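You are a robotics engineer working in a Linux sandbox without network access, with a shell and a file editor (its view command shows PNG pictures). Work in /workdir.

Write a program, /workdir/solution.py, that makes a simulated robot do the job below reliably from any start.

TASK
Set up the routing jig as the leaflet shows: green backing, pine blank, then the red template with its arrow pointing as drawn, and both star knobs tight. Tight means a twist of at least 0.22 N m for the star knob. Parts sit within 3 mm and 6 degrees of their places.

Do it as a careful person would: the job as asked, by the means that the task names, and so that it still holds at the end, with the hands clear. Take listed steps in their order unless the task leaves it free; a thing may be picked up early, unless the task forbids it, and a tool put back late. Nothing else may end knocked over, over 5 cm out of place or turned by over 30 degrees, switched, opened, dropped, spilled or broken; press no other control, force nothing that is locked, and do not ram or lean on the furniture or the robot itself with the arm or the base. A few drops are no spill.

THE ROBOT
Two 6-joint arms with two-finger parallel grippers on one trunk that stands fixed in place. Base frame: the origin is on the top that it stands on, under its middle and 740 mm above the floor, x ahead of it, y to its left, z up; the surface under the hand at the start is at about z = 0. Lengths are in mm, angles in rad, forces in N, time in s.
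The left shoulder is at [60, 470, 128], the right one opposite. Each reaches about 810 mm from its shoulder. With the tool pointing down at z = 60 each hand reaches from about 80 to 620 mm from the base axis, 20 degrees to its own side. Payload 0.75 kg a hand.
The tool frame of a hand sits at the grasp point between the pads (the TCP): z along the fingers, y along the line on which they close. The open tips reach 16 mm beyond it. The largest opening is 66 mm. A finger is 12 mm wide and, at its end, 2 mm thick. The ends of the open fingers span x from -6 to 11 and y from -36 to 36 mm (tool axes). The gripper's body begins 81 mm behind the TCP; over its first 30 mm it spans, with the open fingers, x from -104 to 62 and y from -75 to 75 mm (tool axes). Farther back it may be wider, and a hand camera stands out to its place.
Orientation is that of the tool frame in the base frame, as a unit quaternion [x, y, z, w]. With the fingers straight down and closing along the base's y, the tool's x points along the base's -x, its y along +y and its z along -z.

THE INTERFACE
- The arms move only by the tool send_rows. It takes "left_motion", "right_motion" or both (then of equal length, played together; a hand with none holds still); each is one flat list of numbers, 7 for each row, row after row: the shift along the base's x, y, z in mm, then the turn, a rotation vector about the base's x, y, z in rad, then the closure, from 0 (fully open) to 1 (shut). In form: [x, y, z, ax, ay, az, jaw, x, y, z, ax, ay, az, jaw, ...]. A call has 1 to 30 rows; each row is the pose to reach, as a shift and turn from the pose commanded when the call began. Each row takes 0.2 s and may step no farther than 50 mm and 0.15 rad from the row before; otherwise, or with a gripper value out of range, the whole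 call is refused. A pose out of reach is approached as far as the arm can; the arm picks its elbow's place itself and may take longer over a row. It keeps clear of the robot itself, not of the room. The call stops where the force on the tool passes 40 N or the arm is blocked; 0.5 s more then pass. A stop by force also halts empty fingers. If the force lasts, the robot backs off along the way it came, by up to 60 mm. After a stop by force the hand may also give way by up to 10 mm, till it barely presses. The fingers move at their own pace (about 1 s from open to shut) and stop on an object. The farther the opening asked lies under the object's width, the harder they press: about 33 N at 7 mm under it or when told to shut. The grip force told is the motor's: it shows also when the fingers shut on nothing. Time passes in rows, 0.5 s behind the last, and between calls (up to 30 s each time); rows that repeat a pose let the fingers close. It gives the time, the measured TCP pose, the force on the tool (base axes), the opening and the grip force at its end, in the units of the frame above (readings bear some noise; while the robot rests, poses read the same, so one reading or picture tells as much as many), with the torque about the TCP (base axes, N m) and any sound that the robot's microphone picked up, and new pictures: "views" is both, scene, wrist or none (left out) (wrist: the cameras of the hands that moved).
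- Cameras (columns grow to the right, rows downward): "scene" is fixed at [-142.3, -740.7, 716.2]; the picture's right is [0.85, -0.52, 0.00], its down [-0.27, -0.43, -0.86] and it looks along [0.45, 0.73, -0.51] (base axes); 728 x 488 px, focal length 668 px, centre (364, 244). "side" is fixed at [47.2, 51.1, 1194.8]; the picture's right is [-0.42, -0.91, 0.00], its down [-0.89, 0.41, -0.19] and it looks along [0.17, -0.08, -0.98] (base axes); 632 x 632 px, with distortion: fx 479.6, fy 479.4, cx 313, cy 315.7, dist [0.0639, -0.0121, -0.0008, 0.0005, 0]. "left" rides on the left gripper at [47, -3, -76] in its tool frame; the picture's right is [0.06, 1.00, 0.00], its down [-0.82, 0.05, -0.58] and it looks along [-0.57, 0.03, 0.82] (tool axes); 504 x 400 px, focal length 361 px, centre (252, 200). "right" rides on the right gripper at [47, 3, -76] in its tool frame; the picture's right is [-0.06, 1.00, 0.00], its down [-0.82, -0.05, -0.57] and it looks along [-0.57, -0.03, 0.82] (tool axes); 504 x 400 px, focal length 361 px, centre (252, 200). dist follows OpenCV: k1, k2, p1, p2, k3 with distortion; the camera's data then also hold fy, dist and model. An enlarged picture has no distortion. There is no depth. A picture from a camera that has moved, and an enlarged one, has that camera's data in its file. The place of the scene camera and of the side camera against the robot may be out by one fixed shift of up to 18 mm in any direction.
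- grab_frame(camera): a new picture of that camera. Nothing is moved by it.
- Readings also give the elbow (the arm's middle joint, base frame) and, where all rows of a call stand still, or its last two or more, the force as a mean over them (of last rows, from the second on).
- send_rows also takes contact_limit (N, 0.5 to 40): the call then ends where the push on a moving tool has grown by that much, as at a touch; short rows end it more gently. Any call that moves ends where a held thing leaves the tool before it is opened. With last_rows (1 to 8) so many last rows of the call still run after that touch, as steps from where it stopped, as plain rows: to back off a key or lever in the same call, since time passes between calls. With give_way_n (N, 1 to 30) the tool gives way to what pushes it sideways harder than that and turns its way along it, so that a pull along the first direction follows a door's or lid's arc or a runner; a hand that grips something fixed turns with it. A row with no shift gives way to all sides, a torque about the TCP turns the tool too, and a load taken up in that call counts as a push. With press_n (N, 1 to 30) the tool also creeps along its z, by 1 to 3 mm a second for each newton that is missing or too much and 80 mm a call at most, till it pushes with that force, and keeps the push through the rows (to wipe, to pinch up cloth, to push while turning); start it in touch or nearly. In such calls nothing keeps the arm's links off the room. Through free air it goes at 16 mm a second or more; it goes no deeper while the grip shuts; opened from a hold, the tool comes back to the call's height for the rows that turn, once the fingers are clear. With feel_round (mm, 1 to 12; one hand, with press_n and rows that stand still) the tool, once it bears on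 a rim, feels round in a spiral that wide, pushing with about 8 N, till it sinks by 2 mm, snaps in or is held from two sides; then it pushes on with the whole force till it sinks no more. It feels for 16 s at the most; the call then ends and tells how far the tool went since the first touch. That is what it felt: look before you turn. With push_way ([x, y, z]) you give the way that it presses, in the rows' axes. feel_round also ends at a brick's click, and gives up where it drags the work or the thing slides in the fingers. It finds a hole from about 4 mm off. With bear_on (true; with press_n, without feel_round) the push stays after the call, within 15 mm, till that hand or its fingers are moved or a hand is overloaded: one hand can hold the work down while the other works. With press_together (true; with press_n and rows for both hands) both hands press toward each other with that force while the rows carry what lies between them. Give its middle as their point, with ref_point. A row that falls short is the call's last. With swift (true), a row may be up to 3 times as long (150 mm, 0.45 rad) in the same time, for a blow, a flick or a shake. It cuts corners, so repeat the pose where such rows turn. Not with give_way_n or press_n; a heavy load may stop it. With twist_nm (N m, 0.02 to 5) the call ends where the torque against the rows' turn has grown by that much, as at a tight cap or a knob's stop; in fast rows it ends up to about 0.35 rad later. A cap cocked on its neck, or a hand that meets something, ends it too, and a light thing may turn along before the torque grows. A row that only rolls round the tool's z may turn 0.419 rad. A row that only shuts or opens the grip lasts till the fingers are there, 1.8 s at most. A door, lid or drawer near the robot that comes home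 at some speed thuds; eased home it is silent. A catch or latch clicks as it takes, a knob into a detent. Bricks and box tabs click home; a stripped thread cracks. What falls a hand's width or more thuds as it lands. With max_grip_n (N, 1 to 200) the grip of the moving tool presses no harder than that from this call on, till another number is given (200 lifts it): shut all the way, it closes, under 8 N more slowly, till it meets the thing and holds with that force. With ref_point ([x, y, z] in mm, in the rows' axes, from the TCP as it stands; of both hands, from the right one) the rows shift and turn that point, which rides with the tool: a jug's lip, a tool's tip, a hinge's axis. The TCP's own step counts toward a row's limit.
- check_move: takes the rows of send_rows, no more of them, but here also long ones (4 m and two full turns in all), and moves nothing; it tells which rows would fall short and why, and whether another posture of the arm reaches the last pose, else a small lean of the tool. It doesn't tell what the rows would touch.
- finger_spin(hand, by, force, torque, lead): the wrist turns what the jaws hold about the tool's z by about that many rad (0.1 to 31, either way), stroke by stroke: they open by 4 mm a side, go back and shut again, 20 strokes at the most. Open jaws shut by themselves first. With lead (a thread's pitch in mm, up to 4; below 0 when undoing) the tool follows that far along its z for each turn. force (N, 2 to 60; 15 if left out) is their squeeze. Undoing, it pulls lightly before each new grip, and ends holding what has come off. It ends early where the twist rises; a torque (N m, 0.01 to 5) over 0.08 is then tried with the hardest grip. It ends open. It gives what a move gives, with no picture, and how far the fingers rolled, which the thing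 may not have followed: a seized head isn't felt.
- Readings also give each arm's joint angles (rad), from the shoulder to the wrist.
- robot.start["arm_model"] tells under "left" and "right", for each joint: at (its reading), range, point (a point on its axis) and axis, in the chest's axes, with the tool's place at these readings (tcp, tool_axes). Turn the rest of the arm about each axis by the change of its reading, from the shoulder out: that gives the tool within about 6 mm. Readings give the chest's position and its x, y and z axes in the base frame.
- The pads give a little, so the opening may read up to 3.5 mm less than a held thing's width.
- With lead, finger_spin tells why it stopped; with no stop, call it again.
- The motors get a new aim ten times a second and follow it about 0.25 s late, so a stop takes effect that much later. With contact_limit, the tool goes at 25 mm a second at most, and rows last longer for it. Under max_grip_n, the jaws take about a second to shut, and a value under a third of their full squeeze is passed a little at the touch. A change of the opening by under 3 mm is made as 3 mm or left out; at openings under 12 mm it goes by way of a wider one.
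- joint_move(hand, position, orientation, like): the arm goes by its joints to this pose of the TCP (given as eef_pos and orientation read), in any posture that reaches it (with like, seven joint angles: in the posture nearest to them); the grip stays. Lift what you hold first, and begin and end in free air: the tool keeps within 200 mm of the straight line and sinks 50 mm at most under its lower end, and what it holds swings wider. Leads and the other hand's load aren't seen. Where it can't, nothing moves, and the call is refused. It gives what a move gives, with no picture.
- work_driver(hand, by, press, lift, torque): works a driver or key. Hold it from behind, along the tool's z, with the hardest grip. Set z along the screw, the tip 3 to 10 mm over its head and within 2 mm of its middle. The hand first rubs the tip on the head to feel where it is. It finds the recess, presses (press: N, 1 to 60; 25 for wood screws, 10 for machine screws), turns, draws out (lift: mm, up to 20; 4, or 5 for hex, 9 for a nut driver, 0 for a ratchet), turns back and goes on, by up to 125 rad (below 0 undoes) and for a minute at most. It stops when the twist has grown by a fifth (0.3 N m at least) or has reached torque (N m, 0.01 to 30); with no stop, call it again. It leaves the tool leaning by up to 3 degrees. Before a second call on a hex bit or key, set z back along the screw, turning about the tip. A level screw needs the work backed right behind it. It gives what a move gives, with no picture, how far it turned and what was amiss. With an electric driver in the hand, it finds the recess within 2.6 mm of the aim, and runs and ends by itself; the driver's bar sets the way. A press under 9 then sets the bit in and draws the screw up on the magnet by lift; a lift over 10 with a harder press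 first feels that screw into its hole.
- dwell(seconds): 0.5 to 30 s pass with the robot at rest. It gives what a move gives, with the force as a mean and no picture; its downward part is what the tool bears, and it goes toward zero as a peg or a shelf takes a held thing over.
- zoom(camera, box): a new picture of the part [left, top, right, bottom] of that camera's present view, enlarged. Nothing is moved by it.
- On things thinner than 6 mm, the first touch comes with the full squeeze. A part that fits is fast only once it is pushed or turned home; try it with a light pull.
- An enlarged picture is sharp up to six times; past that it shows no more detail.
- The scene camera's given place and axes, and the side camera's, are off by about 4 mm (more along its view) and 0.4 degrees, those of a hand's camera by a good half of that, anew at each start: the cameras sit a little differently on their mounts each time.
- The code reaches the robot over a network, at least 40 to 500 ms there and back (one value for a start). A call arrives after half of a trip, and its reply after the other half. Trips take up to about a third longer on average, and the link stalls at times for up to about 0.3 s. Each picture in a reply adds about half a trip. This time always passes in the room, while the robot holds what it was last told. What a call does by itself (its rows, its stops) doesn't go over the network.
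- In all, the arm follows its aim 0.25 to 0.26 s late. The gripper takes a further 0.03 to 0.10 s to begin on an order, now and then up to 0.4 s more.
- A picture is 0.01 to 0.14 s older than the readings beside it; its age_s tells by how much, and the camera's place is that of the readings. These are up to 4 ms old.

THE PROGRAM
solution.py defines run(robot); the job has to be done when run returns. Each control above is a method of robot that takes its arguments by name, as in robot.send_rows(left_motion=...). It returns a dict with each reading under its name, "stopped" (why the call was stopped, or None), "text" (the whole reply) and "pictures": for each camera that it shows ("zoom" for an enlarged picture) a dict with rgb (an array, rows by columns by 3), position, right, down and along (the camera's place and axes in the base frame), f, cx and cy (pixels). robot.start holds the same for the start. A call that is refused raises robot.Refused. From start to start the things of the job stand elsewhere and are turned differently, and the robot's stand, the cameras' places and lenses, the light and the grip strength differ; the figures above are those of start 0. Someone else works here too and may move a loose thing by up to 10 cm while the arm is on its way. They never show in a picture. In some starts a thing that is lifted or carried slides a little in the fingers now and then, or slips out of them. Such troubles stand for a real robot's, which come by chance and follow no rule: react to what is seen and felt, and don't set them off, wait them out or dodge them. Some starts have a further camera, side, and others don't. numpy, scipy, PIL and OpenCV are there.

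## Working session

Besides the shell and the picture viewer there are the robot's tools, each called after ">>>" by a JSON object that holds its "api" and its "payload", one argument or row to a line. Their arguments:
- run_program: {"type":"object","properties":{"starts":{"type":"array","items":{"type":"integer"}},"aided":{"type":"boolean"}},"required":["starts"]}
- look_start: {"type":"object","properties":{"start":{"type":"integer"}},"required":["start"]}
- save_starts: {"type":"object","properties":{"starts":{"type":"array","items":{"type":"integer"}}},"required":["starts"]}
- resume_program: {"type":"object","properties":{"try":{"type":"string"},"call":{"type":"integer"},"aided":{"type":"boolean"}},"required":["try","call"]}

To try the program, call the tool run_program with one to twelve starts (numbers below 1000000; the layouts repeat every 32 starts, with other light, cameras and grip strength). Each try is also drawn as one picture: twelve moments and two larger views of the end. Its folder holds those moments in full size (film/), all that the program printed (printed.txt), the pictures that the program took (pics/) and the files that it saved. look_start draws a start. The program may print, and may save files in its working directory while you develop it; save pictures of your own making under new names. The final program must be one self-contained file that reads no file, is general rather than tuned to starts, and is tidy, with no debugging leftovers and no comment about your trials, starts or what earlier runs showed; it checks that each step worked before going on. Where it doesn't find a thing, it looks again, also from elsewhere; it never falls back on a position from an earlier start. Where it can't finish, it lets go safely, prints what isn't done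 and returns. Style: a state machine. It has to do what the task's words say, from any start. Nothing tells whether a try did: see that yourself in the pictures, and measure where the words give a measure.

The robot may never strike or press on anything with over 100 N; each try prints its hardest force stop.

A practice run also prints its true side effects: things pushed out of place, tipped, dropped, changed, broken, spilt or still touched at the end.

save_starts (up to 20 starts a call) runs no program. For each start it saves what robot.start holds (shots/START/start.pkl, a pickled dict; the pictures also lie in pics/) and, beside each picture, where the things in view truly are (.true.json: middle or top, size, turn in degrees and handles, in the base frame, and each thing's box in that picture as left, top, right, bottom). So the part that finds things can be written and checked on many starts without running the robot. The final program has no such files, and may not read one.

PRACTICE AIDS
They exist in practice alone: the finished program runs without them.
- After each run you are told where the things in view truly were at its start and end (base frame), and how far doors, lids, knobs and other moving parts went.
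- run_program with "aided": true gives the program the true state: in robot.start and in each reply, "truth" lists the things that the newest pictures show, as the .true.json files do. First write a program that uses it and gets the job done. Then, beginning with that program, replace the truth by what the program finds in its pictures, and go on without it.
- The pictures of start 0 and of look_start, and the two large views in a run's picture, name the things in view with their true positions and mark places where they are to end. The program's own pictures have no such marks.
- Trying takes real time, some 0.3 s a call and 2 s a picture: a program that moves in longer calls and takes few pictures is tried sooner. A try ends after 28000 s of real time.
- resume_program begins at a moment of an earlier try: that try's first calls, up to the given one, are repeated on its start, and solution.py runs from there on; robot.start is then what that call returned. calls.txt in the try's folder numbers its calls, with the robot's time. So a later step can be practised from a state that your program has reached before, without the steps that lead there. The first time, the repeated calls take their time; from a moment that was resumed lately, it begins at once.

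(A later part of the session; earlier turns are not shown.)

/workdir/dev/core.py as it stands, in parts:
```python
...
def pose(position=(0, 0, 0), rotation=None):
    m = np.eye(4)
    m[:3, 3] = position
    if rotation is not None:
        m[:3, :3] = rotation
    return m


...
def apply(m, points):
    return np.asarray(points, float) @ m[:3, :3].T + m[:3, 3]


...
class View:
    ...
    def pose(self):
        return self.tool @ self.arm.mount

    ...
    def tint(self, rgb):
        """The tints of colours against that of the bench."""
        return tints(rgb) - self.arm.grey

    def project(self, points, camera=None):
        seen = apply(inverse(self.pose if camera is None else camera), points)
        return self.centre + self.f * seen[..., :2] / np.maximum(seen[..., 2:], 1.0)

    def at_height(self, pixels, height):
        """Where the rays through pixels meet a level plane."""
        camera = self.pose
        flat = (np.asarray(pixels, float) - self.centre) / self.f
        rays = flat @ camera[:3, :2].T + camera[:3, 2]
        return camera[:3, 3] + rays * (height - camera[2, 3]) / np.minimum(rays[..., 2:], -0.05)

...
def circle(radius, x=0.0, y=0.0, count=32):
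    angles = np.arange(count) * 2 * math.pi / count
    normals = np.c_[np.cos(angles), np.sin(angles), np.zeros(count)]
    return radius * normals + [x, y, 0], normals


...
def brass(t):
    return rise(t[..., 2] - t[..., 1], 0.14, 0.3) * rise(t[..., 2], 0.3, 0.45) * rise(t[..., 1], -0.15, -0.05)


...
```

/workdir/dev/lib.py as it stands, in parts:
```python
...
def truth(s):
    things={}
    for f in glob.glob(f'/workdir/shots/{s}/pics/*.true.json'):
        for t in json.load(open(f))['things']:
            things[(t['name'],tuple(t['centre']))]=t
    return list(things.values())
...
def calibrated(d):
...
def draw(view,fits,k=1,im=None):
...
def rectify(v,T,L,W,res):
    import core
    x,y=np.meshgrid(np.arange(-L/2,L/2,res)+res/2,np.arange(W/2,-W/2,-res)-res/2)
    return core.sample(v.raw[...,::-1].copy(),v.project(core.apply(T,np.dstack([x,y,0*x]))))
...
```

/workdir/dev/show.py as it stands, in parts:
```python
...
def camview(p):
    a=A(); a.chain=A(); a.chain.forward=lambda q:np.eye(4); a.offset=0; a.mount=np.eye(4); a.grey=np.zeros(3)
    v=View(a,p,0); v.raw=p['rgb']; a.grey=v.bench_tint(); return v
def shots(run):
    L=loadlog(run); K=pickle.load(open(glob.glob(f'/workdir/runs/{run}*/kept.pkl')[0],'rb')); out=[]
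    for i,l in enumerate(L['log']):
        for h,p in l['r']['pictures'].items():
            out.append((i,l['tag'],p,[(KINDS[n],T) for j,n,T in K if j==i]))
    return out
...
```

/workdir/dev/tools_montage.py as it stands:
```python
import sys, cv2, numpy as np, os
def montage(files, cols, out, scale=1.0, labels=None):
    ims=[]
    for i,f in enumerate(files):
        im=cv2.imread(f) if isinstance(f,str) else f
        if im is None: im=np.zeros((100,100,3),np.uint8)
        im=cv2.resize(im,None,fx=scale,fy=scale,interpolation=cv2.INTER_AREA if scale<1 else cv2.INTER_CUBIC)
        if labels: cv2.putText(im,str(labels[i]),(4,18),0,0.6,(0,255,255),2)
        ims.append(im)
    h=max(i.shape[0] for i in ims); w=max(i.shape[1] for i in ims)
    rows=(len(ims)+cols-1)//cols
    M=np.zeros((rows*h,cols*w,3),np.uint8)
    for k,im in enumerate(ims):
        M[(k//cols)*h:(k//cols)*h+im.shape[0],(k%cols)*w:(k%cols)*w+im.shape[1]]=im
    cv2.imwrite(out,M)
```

```bash
cd /workdir && cat src/60_plan.py dev/devrun.py dev/logger.py dev/lib.py dev/show.py dev/plantest.py dev/ed.py dev/build.py
```

```text
# ----------------------------------------------------------------------------
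# The bench as far as it is known, and ways to take and carry things across it.
# ----------------------------------------------------------------------------

# What stands round the base: the walls to its left and behind it, and the next job to its right.
SURROUNDINGS = [block(2000, 200, -100, 900, 0, 504), block(200, 2400, -100, 900, 460, 0),
                block(112, 62, -18, 13, 20, -425), block(90, 20, -18, 110, 20, -428),
                block(135, 135, -18, 176, -10, -600), block(220, 560, -18, 250, 260, -750)]
BENCH_TOP = [block(3000, 3000, -200, 0)]
POST = [rod(54, 0, 45), rod(36, 0, 120), rod(28, 0, 600, -8)]
ARM_FOOT = [rod(106, 0, 14), rod(70, 0, 80), rod(58, 0, 165)]
PAD = np.array([3.3, 0, 11])        # the middle of the pads' grip, in the tool's frame


def finger_points():
    """Points on one shut finger and its carrier, each with the room that it needs."""
    rows = []
    for back in (0, 3, 6, 10, 14, 19, 25, 32, 40, 50, 62, 76):
        depth = min(back, 62)
        for x in np.linspace(-1.5 - 0.45 * depth, 8.3 + 0.2 * depth + 0.15 * max(depth - 25, 0), 3 + back // 20):
            rows += [(x, y, 16 - back, 0.7 + 0.06 * back) for y in (0.15 * max(back - 20, 0), 2.2 + 0.43 * depth)]
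    return np.array(rows)


FINGER = finger_points()
HAND = np.array([(x, y, z, 6) for z, xs in ((-72, (-24, 0, 24)), (-84, (-37, 30)), (-100, (-37, 30)))
                 for x in xs for y in np.linspace(-77, 77, 9)]
                + [(x, y, z, 6) for x, z in ((52, -73), (63, -85), (50, -94)) for y in (-10, 10)]
                + [(x, y, z, 8) for x, z in ((-60, -90), (-82, -81), (-104, -85), (-104, -110), (-90, -130))
                   for y in (-23, 0, 23)]
                + [(0, 0, z, 48) for z in (-140, -170, -200)], float)


class Thing:
    def __init__(self, kind, place):
        self.kind, self.pose = kind, place
        self.loose = True


def level(kind, place):
    """The pose of a thing, made exact where it plainly rests flat, its top up if it has two alike."""
    if place[2, 2] < -0.1 and kind not in (FENCE, KNOB):
        place = place @ pose(2 * kind.middle, rot_x(math.pi))
    if lean_of(place) < rad(2.5 if kind is FENCE else 6 if kind.round else 3):
        middle = apply(place, kind.middle)
        if abs(middle[2] - kind.height / 2) < 2.5:
            middle[2] = kind.height / 2
        return pose(middle - kind.middle, rot_z(yaw_of(place)))
    return place


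def alike(kind, place, any_spin=False):
    """The poses in which a thing looks the same as in this one."""
    if not kind.round:
        return [place] if kind is TEMPLATE else [place, place @ pose(rotation=rot_z(math.pi))]
    if lean_of(place) > rad(8) and kind is not KNOB:
        across = unit(np.cross(UP, place[:3, 2]))
        place = pose(place[:3, 3], np.c_[np.cross(across, place[:3, 2]), across, place[:3, 2]])
        ends = [place, place @ pose(2 * kind.middle, rot_y(math.pi))]
        return [end @ pose(rotation=rot_z(spin)) for end in ends for spin in (0, math.pi)]
    count = 6 if kind is KNOB and not any_spin else 24
    return [place @ pose(rotation=rot_z(spin)) for spin in np.arange(count) * 2 * math.pi / count]


class Grasp:
    """A way to hold a thing: the tool's pose in the thing's frame. Only some suit putting it in place."""

    def __init__(self, cost, point, axes, width, installs, pad=PAD):
        self.cost, self.width, self.installs = cost, width, installs
        self.tool = pose(np.array(point) - axes @ pad, axes)
        self.opening = min(FULL_OPENING, width + 13)


def grasps_of(kind):
    """All ways to hold a kind of thing, the best first."""
    grasps = []
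    if kind is KNOB:
        grasps += [Grasp(0, (0, 0, -9), tool_axes(0), 31, True, PAD * [0, 1, 1])]
        grasps += [Grasp(1 + abs(pitch) / 30, (0, 0, -7), tool_axes(0, rad(pitch)), 31, False)
                   for pitch in (15, -15, 30, -30)]
    elif kind.round:
        depths = (12, 7) if kind is PEG else (3.5, 2.2)
        grasps += [Grasp(abs(pitch) / 20 + deep / 2 + back / 4, (0, 0, -depths[deep]), tool_axes(0, rad(pitch)),
                         kind.size[0], abs(pitch) <= 30, PAD + UP * back)
                   for pitch in (0, 10, -10, 20, -20, 30, -30, 40, -40, 50, -50)
                   for deep in (0, 1) for back in ((0, 3.5) if abs(pitch) > 30 or pitch == 0 else (0,))]
    else:
        depth = {FENCE: 13, BACKING: 2.8, BLANK: 4.5, TEMPLATE: 2.2}[kind]
        for yaw, along, pitch in itertools.product((0, math.pi), (0, 18, -18, 36, -36, 54, -54),
                                                   (0, 15, -15, 30, -30)):
            # The camera has to see the thing's end.
            ahead = (kind.size[0] / 2 - along * math.cos(yaw))
            sees_end = ahead < {30: 55, 15: 76, 0: 112}.get(pitch, 200)
            grasps.append(Grasp(abs(along) / 20 + abs(pitch) / 12, (along, 0, -depth + abs(pitch) / 18),
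                                tool_axes(yaw, rad(pitch)), kind.size[1],
                                sees_end and abs(along) < 40 and abs(pitch) < 20))
    return sorted(grasps, key=lambda grasp: grasp.cost)


class Bench:
    """All that is known to stand on the bench."""

    def __init__(self, calibration):
        self.calibration, self.things = calibration, []

    def solids(self, *without, fixed_only=False):
        base = self.calibration.base
        placed = [(np.eye(4), BENCH_TOP + POST), (base, BASE.solids + SURROUNDINGS)]
        placed += [(pose(arm.chain.shoulder * [1, 1, 0]), ARM_FOOT) for arm in self.calibration.arms]
        return Solids(placed + [(thing.pose, thing.kind.solids) for thing in self.things
                                if thing not in without and not (fixed_only and thing.loose)])


def clearances(arm, q, opening, solids, load=None):
    """The room left round the fingers, the rest of the arm, and a load given as points in the tool's frame."""
    true = q + arm.offset
    elbow, wrist, tool = arm.chain.links(true)
    fingers = FINGER[:, :3] + [0, opening / 2, 0]
    riding = [fingers, fingers * [1, -1, 1], HAND[:, :3]] + ([] if load is None else [load])
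    upper = rot_z(arm.chain.sign * true[0]) @ rot_y(true[1])
    links = np.vstack([np.linspace(elbow, wrist, 7),
                       arm.chain.shoulder + np.array([[-22, 42, 305], [-22, -42, 305]]) @ upper.T])
    away = solids.distance(np.vstack([links, apply(tool, np.vstack(riding))]))
    on_links, on_fingers, on_hand, on_load = np.split(away, np.cumsum([len(links), 2 * len(FINGER), len(HAND)]))
    return ((on_fingers - np.tile(FINGER[:, 3], 2)).min(),
            min((on_hand - HAND[:, 3]).min(), on_links[:7].min() - 50, on_links[7:].min() - 6),
            on_load.min(initial=1e3))


def strain(arm, tool, openings, solids, lift):
    """A cost for working at this pose, after coming down by lift (a shift); infinite if there is no room."""
    q, above = arm.joints_for(tool), arm.joints_for(shifted(tool, lift))
    if q is None or above is None or abs(q[5] - above[5]) > 1 or abs(q[5]) > 2.85:
        return math.inf
    fingers, rest = 1e3, 1e3
    for joints, opening in [(q, opening) for opening in openings] + [(above, FULL_OPENING)]:
        room = clearances(arm, joints, opening, solids)
        fingers, rest = min(fingers, room[0]), min(rest, room[1])
        if min(fingers, rest) < 0:
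            return math.inf
    return (max(0, 1 - fingers / 5) ** 2 + 2 * max(0, 1 - rest / 20) ** 2 + 0.1 * abs(q[5])
            + 2 * max(0, 0.55 - (q[2] - arm.chain.crank)))


class Plan:
    """An arm takes a thing with a grasp and brings it to a target: its place in the jig, or a resting spot."""

    def __init__(self, cost, arm, thing, seen_as, grasp, target, installs):
        self.cost, self.arm, self.thing, self.seen_as = cost, arm, thing, seen_as
        self.grasp, self.target, self.installs = grasp, target, installs


APPROACH = 50.0     # how far over a thing the hand stops to look


class Planner:
    """Plans for one thing, with all else standing where it is."""

    def __init__(self, bench, thing, step):
        self.bench, self.thing, self.kind, self.step = bench, thing, thing.kind, step
        self.solids, self.grasps = bench.solids(thing), grasps_of(thing.kind)
        self.left, self.right = bench.calibration.arms
        self.known = {}

    def best_of(self, arm, grasp, place, any_spin=False, lift=APPROACH):
        """The cheapest of a pose's likenesses for this grasp: (cost, pose)."""
        key = (arm, grasp, place.tobytes(), any_spin)
            options = [(math.inf, place)]
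            for like in alike(self.kind, place, any_spin):
                tool = like @ grasp.tool
                if tool[2, 2] < -0.55 and abs(tool[2, 1]) < 0.2:
                    way = UP if lift != APPROACH else -tool[:3, 2]
                    options.append((strain(arm, tool, (grasp.opening, grasp.width), self.solids, way * lift), like))
            options.sort(key=lambda option: option[0])
            self.known[key] = next(option for option in options if option[0] == math.inf
                                   or arm.may_go(option[1] @ grasp.tool, grasp.opening))

    def move(self, arm, start, target, installs=False):
        """The best plan that takes the thing from one pose to another with one grasp, or None."""
        best = None
        for grasp in self.grasps:
            if best and grasp.cost >= best.cost - 0.3:
                break
            if grasp.installs or not installs:
                taking, seen_as = self.best_of(arm, grasp, start)
                if taking < math.inf:
                    release = raised(target, self.step.release) if installs else target
                    leaving, left_as = self.best_of(arm, grasp, release, True, self.step.hover if installs else 40)
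                    cost = grasp.cost + taking + leaving
                    if cost < (best.cost if best else math.inf):
                        best = Plan(cost, arm, self.thing, seen_as, grasp, target @ inverse(release) @ left_as, installs)
        return best

    def install(self, start):
        return self.move(self.left, start, self.bench.calibration.base @ self.step.goal, True)

    def spots(self, arm, turn, count):
        """Roomy poses on the bench, in the given turn, that this arm and the left one reach."""
        grid = np.stack(np.meshgrid(np.arange(130, 460, 20.0), np.arange(-110, 520, 20.0)), -1).reshape(-1, 2)
        away = np.array([np.linalg.norm(grid - one.chain.shoulder[:2], axis=1) for one in (arm, self.left)])
        keep = (away.max(0) < 575) & (away.min(0) > 240)
        grid, away = grid[keep], away.max(0)[keep]
        sides = self.solids.above_bench()
        room = sides.distance(np.c_[grid, np.full(len(grid), 6.0)])
        detour = np.linalg.norm(grid - self.thing.pose[:2, 3], axis=1)
        worth = np.minimum(room, 70) - 0.25 * np.maximum(away - 530, 0) - 0.03 * detour
        options = []
        for i in np.argsort(-worth)[:40]:
            for yaw in np.radians(np.arange(0, 180, 30))[:1 if self.kind.round and turn[2, 2] > 0.9 else 6]:
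                place = pose(rotation=rot_z(yaw) @ turn)
                points = apply(place, self.kind.points)
                place[:3, 3] = [*(grid[i] - apply(place, self.kind.middle)[:2]), -points[:, 2].min()]
                gap = sides.distance(points + place[:3, 3]).min()
                if gap > 12:
                    options.append((worth[i] + min(gap, 40), place))
        return [place for _, place in sorted(options, key=lambda option: -option[0])[:count]]

    def by_way_of(self, start, turn, onward, count=12):
        """A plan to a resting spot from which the function onward finds a plan."""
        for arm in (self.left, self.right):
            if any(self.best_of(arm, grasp, start)[0] < math.inf for grasp in self.grasps):
                for spot in self.spots(arm, turn, count):
                    plan = self.move(arm, start, spot)
                    if plan and onward(spot):
                        plan.cost += 6
                        return plan
        return None

    def stand_up(self, start):
        return self.by_way_of(start, np.eye(3), self.install)

    def plan(self):
        start = self.thing.pose
        flat = rot_z(-math.atan2(start[1, 1], start[0, 1])) @ start[:3, :3]
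        return (self.install(start) or self.stand_up(start)
                or self.by_way_of(start, np.round(flat), self.stand_up))


def route(arm, goal, solids, opening, load=None):
    """The stops of a clear way through the air to a pose of the tool."""
    end = arm.joints_for(goal, 0.0)

    def room(q):
        return min(clearances(arm, q, opening, solids, load))

    def over(q, height, drawn_in):
        tool = arm.chain.forward(q + arm.offset)
        out = (tool[:3, 3] - arm.chain.shoulder) * [1, 1, 0]
        way = unit(out) * np.sign(380 - np.linalg.norm(out))
        for shift in range(drawn_in, 200, 20):
            stop = arm.joints_for(shifted(tool, way * shift + UP * max(height - tool[2, 3], 0)))
            if stop is not None and room(stop) > 5:
                return stop
        return q

    def least_room(stops):
        path = [q for a, b in zip([arm.q] + stops, stops) for q in arm.swing(a, b, 25.0)]
        ease = np.minimum(np.arange(1, len(path) + 1), np.arange(len(path))[::-1])
        return min(room(q) - min(22, min(ends) + 6 * steps) for q, steps in zip(path, ease))

    ends = (room(arm.q) - 1, room(end) - 1)
    best = (least_room([end]), [end])
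    for height, drawn_in in itertools.product((130, 170, 220, 280), (0, 60, 120)):
        if best[0] >= 0:
            break
        first, last = over(arm.q, height, drawn_in), over(end, height, drawn_in)
        for stops in ([first, end], [last, end], [first, last, end]):
            margin = least_room(stops)
            if best[0] < 0 and margin > best[0] + 0.5:
                best = (margin, stops)
    return best[1]


def viewpoint(arm, point, distance, solids, heading=None):
    """A pose of the tool from which its camera sees a point between the fingertips, from about this far."""
    options = []
    for yaw, pitch, nearer in itertools.product(np.radians(np.arange(0, 360, 20)), (0, 12, 25), (1, 0.8, 0.65)):
        axes = tool_axes(yaw, rad(pitch))
        ray = axes @ arm.mount[:3, :3] @ unit([0, -0.2, 1])
        tool = pose(point - ray * distance * nearer - axes @ arm.mount[:3, 3], axes)
        q = arm.joints_for(tool)
        if q is not None:
            turn = abs(q[5] - arm.q[5]) if heading is None else 3 * abs(wrap(yaw - heading))
            options.append((0.4 * turn + 4 * (1 - nearer) - pitch / 50, q, tool))
    for _, q, tool in sorted(options, key=lambda option: option[0]):
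        if min(clearances(arm, q, FULL_OPENING, solids)) > 15 and not solids.hide((tool @ arm.mount)[:3, 3], point + UP * 25):
            return tool
    return None
_out=open('out.txt','w'); _kept=[]
np.set_printoptions(precision=2,suppress=True,linewidth=170)
def note(*a): print(*a,file=_out,flush=True)
def keep(view,kind,T): _kept.append((len(_R.log)-1,kind.name,inverse(view.pose)@T))
def run(robot):
    global _R
    _R=Rec(robot)
    try: Job(_R).run()
    finally: _R.save(); _pk.dump(_kept,open('kept.pkl','wb'))

def devzoom(job,view,kind,T):
    P=apply(T,[[0,0,0]] if kind.round else [[x*kind.size[0]/2,y*kind.size[1]/2,0] for x in(1,-1) for y in (1,-1)])
    u=view.project(P); u=u[np.argmin(np.abs(u-[252,220]).sum(1))]
    h=60 if kind.round else 42
    x,y=int(np.clip(u[0],h*1.26,503-h*1.26)),int(np.clip(u[1],h,399-h))
    job.robot.tag='zoom'; job.robot.zoom(camera=view.arm.side,box=[int(x-h*1.26),y-h,int(x+h*1.26),y+h])
import pickle as _pk, time as _tm
class Rec:
    def __init__(s,robot): s._r=robot; s.log=[]; s.start=robot.start; s.Refused=robot.Refused; s.tag=None
    def __getattr__(s,n):
        f=getattr(s._r,n)
        def g(**k):
            r=f(**k); s.log.append(dict(name=n,args=k,r=r,tag=s.tag)); return r
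        return g
    def save(s):
        def slim(r):
            r=dict(r); r['pictures']={c:{**p,'rgb':cv2.imencode('.png',p['rgb'])[1]} for c,p in (r.get('pictures') or {}).items()}; return r
        _pk.dump(dict(start=slim(s.start),log=[{**l,'r':slim(l['r'])} for l in s.log]),open('log.pkl','wb'))
import pickle, json, numpy as np, cv2, glob, os
from tools_montage import montage
def load(s): return pickle.load(open(f'/workdir/shots/{s}/start.pkl','rb'))
def truth(s):
    things={}
    for f in glob.glob(f'/workdir/shots/{s}/pics/*.true.json'):
        for t in json.load(open(f))['things']:
            things[(t['name'],tuple(t['centre']))]=t
    return list(things.values())
def proj(p,X):
    R=np.array([p['right'],p['down'],p['along']]); c=(np.asarray(X,float)-p['position'])@R.T
    x=c[...,0]/c[...,2]; y=c[...,1]/c[...,2]
    if 'dist' in p:
        k1,k2,p1,p2,k3=p['dist']; r2=x*x+y*y; d=1+k1*r2+k2*r2*r2+k3*r2**3
        x,y=x*d+2*p1*x*y+p2*(r2+2*x*x), y*d+p1*(r2+2*y*y)+2*p2*x*y
    return np.stack([p['cx']+p['f']*x,p['cy']+p.get('fy',p['f'])*y],-1)
def ortho(p,x0,x1,y0,y1,z,res):
    xs=np.arange(x1,x0,-res); ys=np.arange(y1,y0,-res)
    X=np.stack(np.broadcast_arrays(xs[:,None],ys[None,:],np.float64(z)),-1)
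    uv=proj(p,X).astype(np.float32)
    return cv2.remap(p['rgb'],uv[...,0],uv[...,1],cv2.INTER_CUBIC)
def loadpic(png):
    p=json.load(open(png[:-4]+'.json'))
    for k in('position','right','down','along','dist'):
        if k in p: p[k]=np.array(p[k],float)
    p['rgb']=cv2.imread(png)[...,::-1].copy(); return p
def loadlog(d):
    L=pickle.load(open(glob.glob(f'/workdir/runs/{d}*/log.pkl')[0],'rb'))
    for r in [L['start']]+[l['r'] for l in L['log']]:
        for p in r['pictures'].values(): p['rgb']=cv2.imdecode(p['rgb'],1)
    return L
class Fake: pass
def calibrated(d):
    import core
    L=loadlog(d); r=Fake(); r.start=L['start']; arms={h:core.Arm(r,h) for h in('left','right')}; S=[]
    for l in L['log']:
        if 'left_eef_pos' in l['r']:
            for a in arms.values(): a.read(l['r'])
        for h,p in l['r']['pictures'].items():
            if h=='zoom': h=l['args']['camera']
            if h in arms and not (l['tag']=='view' and l['r'].get('stopped')): S.append((arms[h],p,arms[h].q,arms[h].width,l))
    for a in arms.values():
        sh=[(p,q) for b,p,q,w,l in S if b is a and l['tag']=='view']
        if sh: core.learn_camera(a,sh)
    V=[]
    for a,p,q,w,l in S:
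        v=core.View(a,p,q,w); v.raw=p['rgb']; v.tag=l['tag']; v.reply=l['r']; v.w=w; V.append(v)
    Lf=[v for v in V if v.arm.side=='left' and v.tag=='view']
    sc,p=core.rough_base(Lf); C=core.Calibration([arms['left'],arms['right']],p); C.learn(Lf); C.learn(Lf+[v for v in V if v.tag=="low"][:4]); C.learn([v for v in V if v.arm.side=='right' and v.tag=='view'])
    return C,arms,V
def draw(view,fits,k=1,im=None):
    import core
    if im is None:
        im=view.raw[...,::-1].copy(); im[view.free==0]=im[view.free==0]//2+np.uint8([60,0,0])
        im=cv2.resize(im,None,fx=k,fy=k,interpolation=cv2.INTER_CUBIC)
    for kind,T in fits:
        e=core.Edges(kind,T,view,view.free,np.eye(6)*1e-9,3)
        if not e.count: continue
        m=(e.values*np.exp(-.5*(e.offsets/.6)**2)).sum(1)
        for u,ok in zip(e.pixels,m>.12): cv2.circle(im,(int((u[0]+.5)*k),int((u[1]+.5)*k)),0 if k<2 else 1,(0,255,0) if ok else (255,0,255),-1)
    return im
np.set_printoptions(precision=2,suppress=True,linewidth=170)
def alltruth(s):
    T=[t for t in truth(s%32)]
    return T
def rectify(v,T,L,W,res):
    import core
    x,y=np.meshgrid(np.arange(-L/2,L/2,res)+res/2,np.arange(W/2,-W/2,-res)-res/2)
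    return core.sample(v.raw[...,::-1].copy(),v.project(core.apply(T,np.dstack([x,y,0*x]))))
def grid(im,res,step=10):
    h,w=im.shape[:2]; im=im.copy()
    for k in np.arange(-200,201,step):
        x=int(w/2+k/res); y=int(h/2-k/res)
        if 0<=x<w: im[:6+6*(k%50==0),x]=(0,255,255); im[-6:,x]=(0,255,255)
        if 0<=y<h: im[y,:6+6*(k%50==0)]=(0,255,255); im[y,-6:]=(0,255,255)
    return im
from lib import *; import core,sys
from core import *
KINDS={k.name:k for k in (BASE,FENCE,PEG,BACKING,BLANK,TEMPLATE,COLLAR,KNOB,HOLDER,LEAFLET)}
class A: pass
def camview(p):
    a=A(); a.chain=A(); a.chain.forward=lambda q:np.eye(4); a.offset=0; a.mount=np.eye(4); a.grey=np.zeros(3)
    v=View(a,p,0); v.raw=p['rgb']; a.grey=v.bench_tint(); return v
def shots(run):
    L=loadlog(run); K=pickle.load(open(glob.glob(f'/workdir/runs/{run}*/kept.pkl')[0],'rb')); out=[]
    for i,l in enumerate(L['log']):
        for h,p in l['r']['pictures'].items():
            out.append((i,l['tag'],p,[(KINDS[n],T) for j,n,T in K if j==i]))
    return out
if __name__=='__main__':
    S=shots(sys.argv[1])
    if len(sys.argv)==2:
        print([(i,t,[k.name for k,_ in f]) for i,t,p,f in S if t!='view']); sys.exit()
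    want=[int(a) for a in sys.argv[2].split(',')]; k=float(sys.argv[3]) if len(sys.argv)>3 else 1.5
    ims=[]
    for i,t,p,f in S:
        if i in want:
            v=camview(p); im=cv2.resize(p['rgb'][...,::-1].copy(),None,fx=k,fy=k,interpolation=cv2.INTER_CUBIC)
            im=draw(v,f,k,im); cv2.putText(im,f'{i} {t}',(5,18),0,.6,(0,255,255),2); ims.append(im)
    n=int(sys.argv[4]) if len(sys.argv)>4 else 2
    while len(ims)%n and len(ims)>n: ims.append(ims[0]*0)
    cv2.imwrite('/workdir/tmp/show.png',np.vstack([np.hstack(ims[i:i+n]) for i in range(0,len(ims),n)]))
from lib import *; import core; from core import *
import sys,time
N={'aluminum fence':FENCE,'fiberboard backing':BACKING,'pine blank':BLANK,'arrow template':TEMPLATE,'stop peg':PEG,'spacer collar':COLLAR,'star knob':KNOB}
BASES=json.load(open('bases.json'))
Arm.may_go=lambda *a:True
def world(s):
    r=Fake(); r.start=load(s); arms=[Arm(r,'left'),Arm(r,'right')]; b=BASES[str(s)]
    C=Calibration(arms,np.array(b[:2],float)); B=Bench(C); T=truth(s)
    def fix(k,p): t=Thing(k,p); t.loose=False; B.things.append(t)
    L=[t for t in T if t['name']=='routing jig leaflet']; H=[t for t in T if t['name']=='peg holder']
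    fix(LEAFLET,pose([L[0]['centre'][0]-94 if L else b[0]+155,L[0]['centre'][1] if L else b[1],4.5],rot_y(rad(-60.7)))@pose([148.5,0,0]))
    fix(HOLDER,pose([*H[0]['centre'][:2],20],rot_z(rad(H[0]['yaw']+90))) if H else pose([b[0]+10,b[1]-205,20]))
    for t in T:
        if t['name'] in N:
            k=N[t['name']]; R=rot_z(rad(t['yaw']))
            if t['tilt']>20: R=R@rot_x(rad(t['tilt']))
            B.things.append(Thing(k,pose(np.array(t['centre'])-R@k.middle,R)))
            if k is TEMPLATE: fix(REST,raised(B.things[-1].pose,-8))
    return B,arms
if __name__=='__main__':
  for s in (map(int,sys.argv[1:]) if sys.argv[1:] else range(32)):
    B,arms=world(s); o=[]; t0=time.time()
    for st in leaflet_steps():
        w=st.kind.name[:3]+':'
        for k in range(5):
            P=[Planner(B,t,st).plan() for t in B.things if t.kind is st.kind and t.loose]
            if not any(P):
                w+='FAIL'; t=[t for t in B.things if t.kind is st.kind and t.loose][0]; w+=str(np.round(t.pose[:2,3])); t.pose=B.calibration.base@st.goal; t.loose=False; break
            p=min(filter(None,P),key=lambda p:p.cost); p.thing.pose=p.target; w+=p.arm.side[0].upper()
            if p.installs: p.thing.loose=False; w+='%.1f'%p.cost; break
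        o.append(w)
    print(s,' '.join(o),'%.0fs'%(time.time()-t0),flush=True)
def sub(p,a,b,n=1):
    p='/workdir/src/'+p; s=open(p).read(); assert a in s,(p,a); open(p,'w').write(s.replace(a,b) if n==0 else s.replace(a,b,n))
def between(p,a,b,new):
    p='/workdir/src/'+p; s=open(p).read(); i=s.index(a); j=s.index(b,i+1) if b else len(s); open(p,'w').write(s[:i]+new+s[j:])
import sys,glob
parts=sorted(glob.glob('/workdir/src/[0-9]*.py'))
s=''.join(open(p).read() for p in parts)
open('/workdir/dev/core.py','w').write(s)
for e in sys.argv[1:]: s+='\n'+open(e).read()
open('/workdir/solution.py','w').write(s)
```

```bash
cd /workdir/dev && python3 show.py 016 && python3 show.py 016 259,260,292,293,268,300 1.2 2; ls ../runs/016*/ ; tail -60 ../runs/016*/calls.txt | cut -c1-150 | head -70
```

```text
[(25, 'low', []), (27, 'low', []), (29, 'low', []), (31, 'low', []), (46, 'near', ['fence']), (47, 'zoom', []), (49, 'at', []), (53, 'near', ['fence']), (54, 'zoom', []), (61, 'lifted', ['fence']), (63, 'hover', ['fence']), (71, 'down', ['fence']), (75, 'placed', ['fence']), (77, 'near', ['peg']), (78, 'zoom', []), (86, 'lifted', ['peg']), (88, 'hover', ['peg']), (97, 'down', ['peg']), (101, 'placed', ['peg']), (104, 'near', ['peg']), (105, 'zoom', []), (113, 'lifted', ['peg']), (116, 'hover', ['peg']), (125, 'down', ['peg']), (129, 'placed', ['peg']), (131, 'near', ['backing']), (132, 'zoom', []), (139, 'lifted', ['backing']), (142, 'hover', ['backing']), (151, 'down', ['backing']), (155, 'placed', ['backing']), (157, 'near', ['blank']), (158, 'zoom', []), (166, 'lifted', ['blank']), (169, 'hover', ['blank']), (176, 'down', ['blank']), (180, 'placed', ['blank']), (182, 'near', ['template']), (183, 'zoom', []), (190, 'lifted', ['template']), (192, 'hover', ['template']), (197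, 'down', ['template']), (201, 'placed', ['template']), (203, 'near', ['collar']), (204, 'zoom', []), (212, 'lifted', ['collar']), (214, 'hover', ['collar']), (224, 'down', ['collar']), (228, 'placed', ['collar']), (230, 'near', ['collar']), (231, 'zoom', []), (239, 'lifted', ['collar']), (241, 'hover', ['collar']), (251, 'down', ['collar']), (255, 'placed', ['collar']), (259, 'near', ['knob']), (260, 'zoom', []), (268, 'lifted', ['knob']), (270, 'hover', ['knob']), (277, 'down', ['knob']), (279, 'spun', []), (281, 'spun', []), (283, 'spun', []), (285, 'spun', []), (289, 'placed', ['knob']), (292, 'near', ['knob']), (293, 'zoom', []), (300, 'lifted', ['knob']), (302, 'hover', ['knob']), (307, 'down', ['knob']), (309, 'spun', []), (311, 'spun', []), (313, 'spun', []), (315, 'spun', []), (319, 'placed', ['knob']), (321, 'at', [])]
calls.txt
film
film.png
kept.pkl
log.pkl
out.txt
pics
printed.txt
solution.py
263 416.0 s send_rows
264 417.6 s send_rows
265 418.8 s send_rows
266 420.4 s send_rows
267 421.6 s send_rows
268 423.0 s send_rows
269 423.1 s grab_frame
270 426.4 s send_rows
271 426.6 s grab_frame
272 427.8 s send_rows
273 429.0 s send_rows
274 430.2 s send_rows
275 431.4 s send_rows
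276 432.7 s send_rows
277 450.7 s send_rows
278 450.8 s grab_frame
279 516.8 s finger_spin
280 516.9 s grab_frame
281 580.0 s finger_spin
282 580.1 s grab_frame
283 661.1 s finger_spin
284 661.2 s grab_frame
285 721.2 s finger_spin
286 721.3 s grab_frame
287 722.9 s send_rows
288 724.7 s send_rows
289 726.3 s send_rows
290 726.4 s grab_frame
291 726.6 s check_move
292 730.1 s send_rows
293 730.2 s grab_frame
294 730.4 s zoom
295 732.0 s send_rows
296 733.7 s send_rows
297 734.9 s send_rows
298 736.5 s send_rows
299 737.7 s send_rows
300 739.1 s send_rows
301 739.2 s grab_frame
302 742.5 s send_rows
303 742.7 s grab_frame
304 744.2 s send_rows
305 745.4 s send_rows
306 746.6 s send_rows
307 764.6 s send_rows
308 764.7 s grab_frame
309 841.2 s finger_spin
310 841.3 s grab_frame
311 907.6 s finger_spin
312 907.7 s grab_frame
313 983.2 s finger_spin
314 983.4 s grab_frame
315 1048.4 s finger_spin
316 1048.5 s grab_frame
317 1050.2 s send_rows
318 1052.0 s send_rows
319 1053.4 s send_rows
320 1053.5 s grab_frame
321 1055.8 s send_rows
322 1055.9 s grab_frame
```

View /workdir/tmp/show.png

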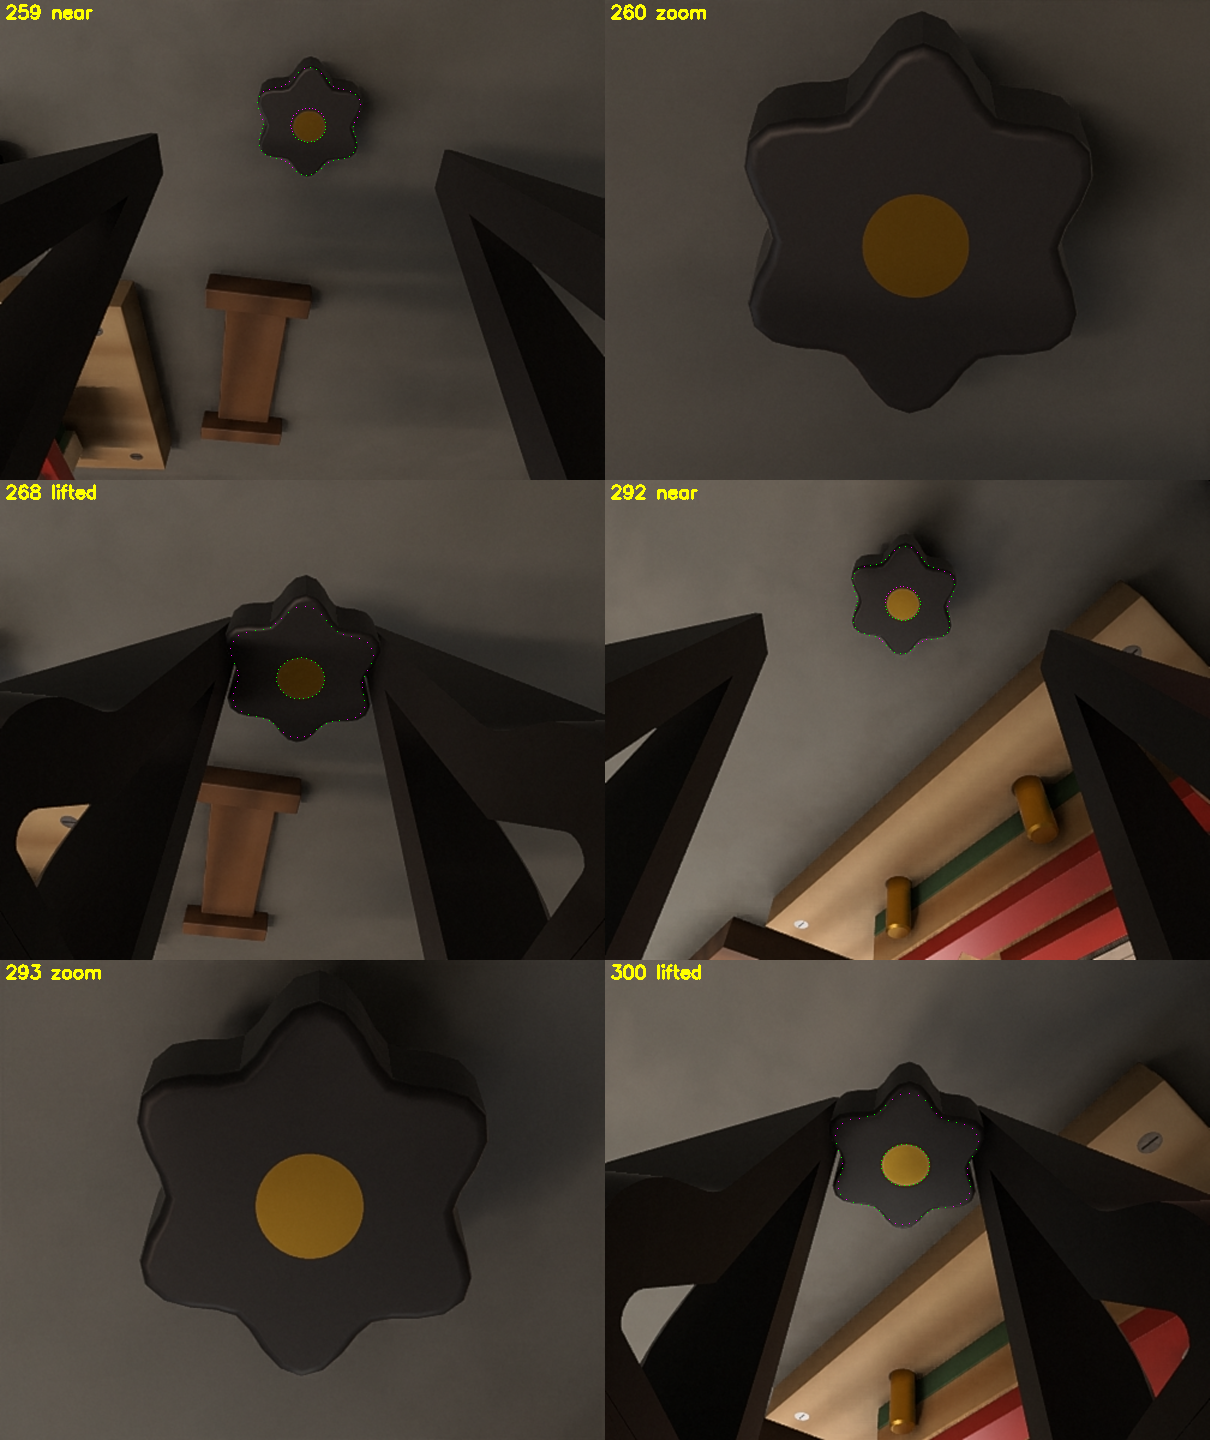

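```bash
cd /workdir/dev && cat > an30.py <<'E'
from lib import *; import core; from core import *
C,arms,V=calibrated('016')
pickle.dump(None,open('/dev/null','wb'))
T=[t for t in truth(0)]
for t in T:
    if t['name'] in('star knob','spacer collar','stop peg'): print(t['name'],t['centre'],t['size'],t['yaw'])
Z=[v for v in V if v.tag=='zoom']; print(len(Z))
ims=[]
for v in Z[-2:]:
    m=(brass(v.tint(v.rgb))>.5); p=np.argwhere(m)[:,::-1].astype(float)
    g=v.at_height(p,24); c=g.mean(0); print(c, 'r',np.sqrt(2*((g-c)**2).sum(1).mean()), v.f, v.centre)
    im=rectify(v,pose(c),44,44,0.06); im=np.clip(im*2.2,0,255).astype(np.uint8)
    for r in (5,13,14,15,16,17,18): cv2.circle(im,(im.shape[1]//2,im.shape[0]//2),int(r/.06),(0,255,255) if r%2 else (255,255,0),1)
    ims.append(im)
cv2.imwrite('../tmp/show.png',np.hstack(ims))
E
python3 an30.py
```

```text
stop peg [472.0, 271.0, 20.0] [12.0, 12.0, 40.0] 157.0
spacer collar [279.0, 145.0, 5.0] [22.0, 22.0, 10.0] -176.0
stop peg [489.0, 192.0, 20.0] [12.0, 12.0, 40.0] 24.0
spacer collar [412.0, 496.0, 5.0] [22.0, 22.0, 10.0] 138.0
star knob [230.0, 448.0, 12.0] [36.0, 32.0, 24.0] 61.0
star knob [259.0, 321.0, 12.0] [36.0, 32.0, 24.0] -114.0
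11
[229.94 448.11  24.  ] r 4.997839766042057 1202.2 [239.8 519.5]
[258.22 321.35  24.  ] r 5.1006265377236835 1202.2 [269.8 526.2]
```

View /workdir/tmp/show.png

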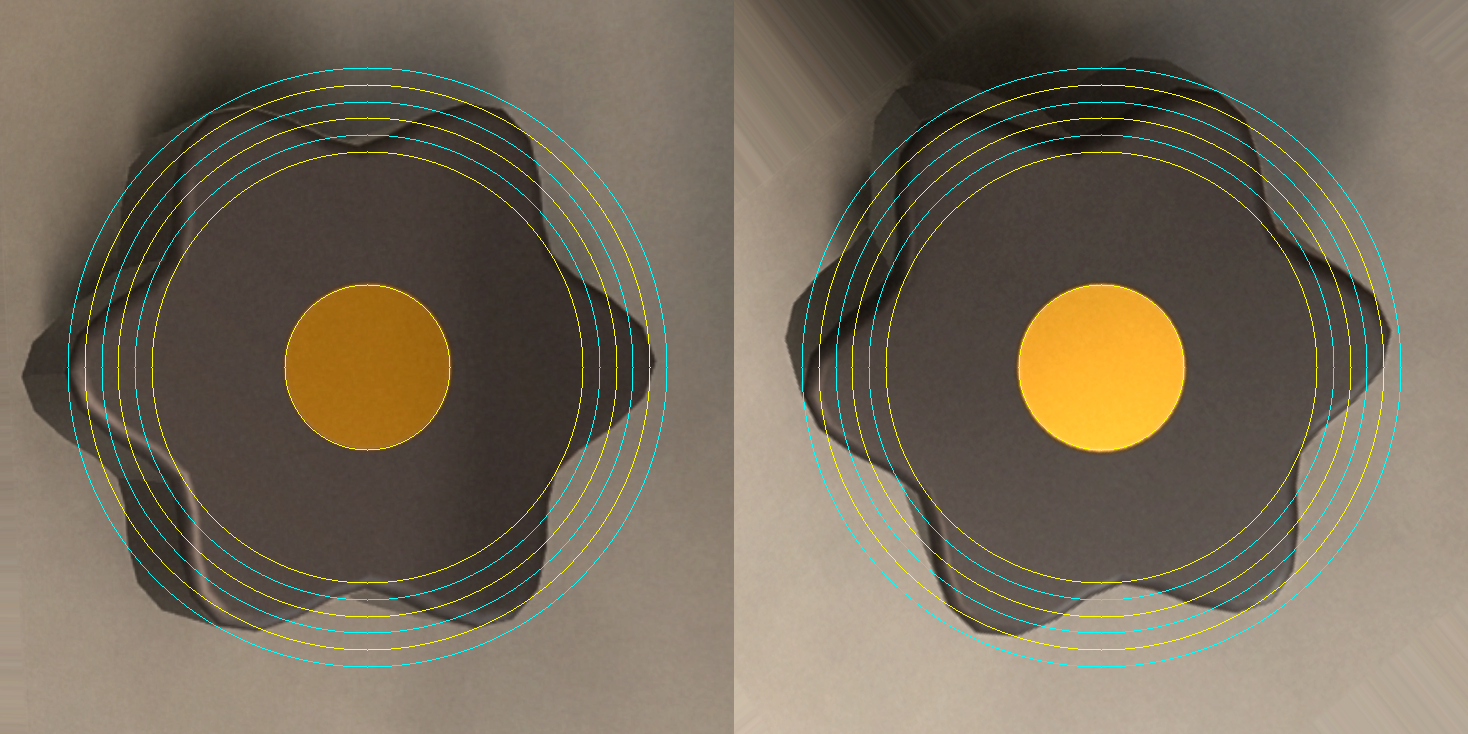

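```bash
cd /workdir/dev && cat > crop.py <<'E'
from show import *
# crop.py RUN i,j,k half scale cols : crops round the kept fit
S=shots(sys.argv[1]); want=[int(a) for a in sys.argv[2].split(',')]; h=int(sys.argv[3]); k=float(sys.argv[4]); n=int(sys.argv[5]); ims=[]
for i,t,p,f in S:
    if i in want:
        v=camview(p); g=np.clip(p['rgb'][...,::-1].astype(float)*min(2.5,110/np.median(p['rgb'])),0,255).astype(np.uint8)
        if f:
            im=cv2.resize(g,None,fx=k,fy=k,interpolation=cv2.INTER_CUBIC); im=draw(v,f,k,im)
            u=v.project(apply(f[0][1],f[0][0].middle)); x,y=int(np.clip(u[0],h,503-h)),int(np.clip(u[1],h,399-h))
            im=im[int((y-h)*k):int((y-h)*k)+int(2*h*k),int((x-h)*k):int((x-h)*k)+int(2*h*k)].copy()
        else: im=cv2.resize(g[:,52:452],(int(2*h*k),)*2)
        cv2.putText(im,f'{i} {t}',(5,18),0,.6,(0,255,255),2); ims.append(im)
while len(ims)%n: ims.append(ims[0]*0)
cv2.imwrite('/workdir/tmp/show.png',np.vstack([np.hstack(ims[i:i+n]) for i in range(0,len(ims),n)]))
E
python3 crop.py 016 77,78,86,88,101,104,105,113,116,129,203,204,212,214,228,230,231,239,241,255 60 2.5 5
```

```text
(no output)
```

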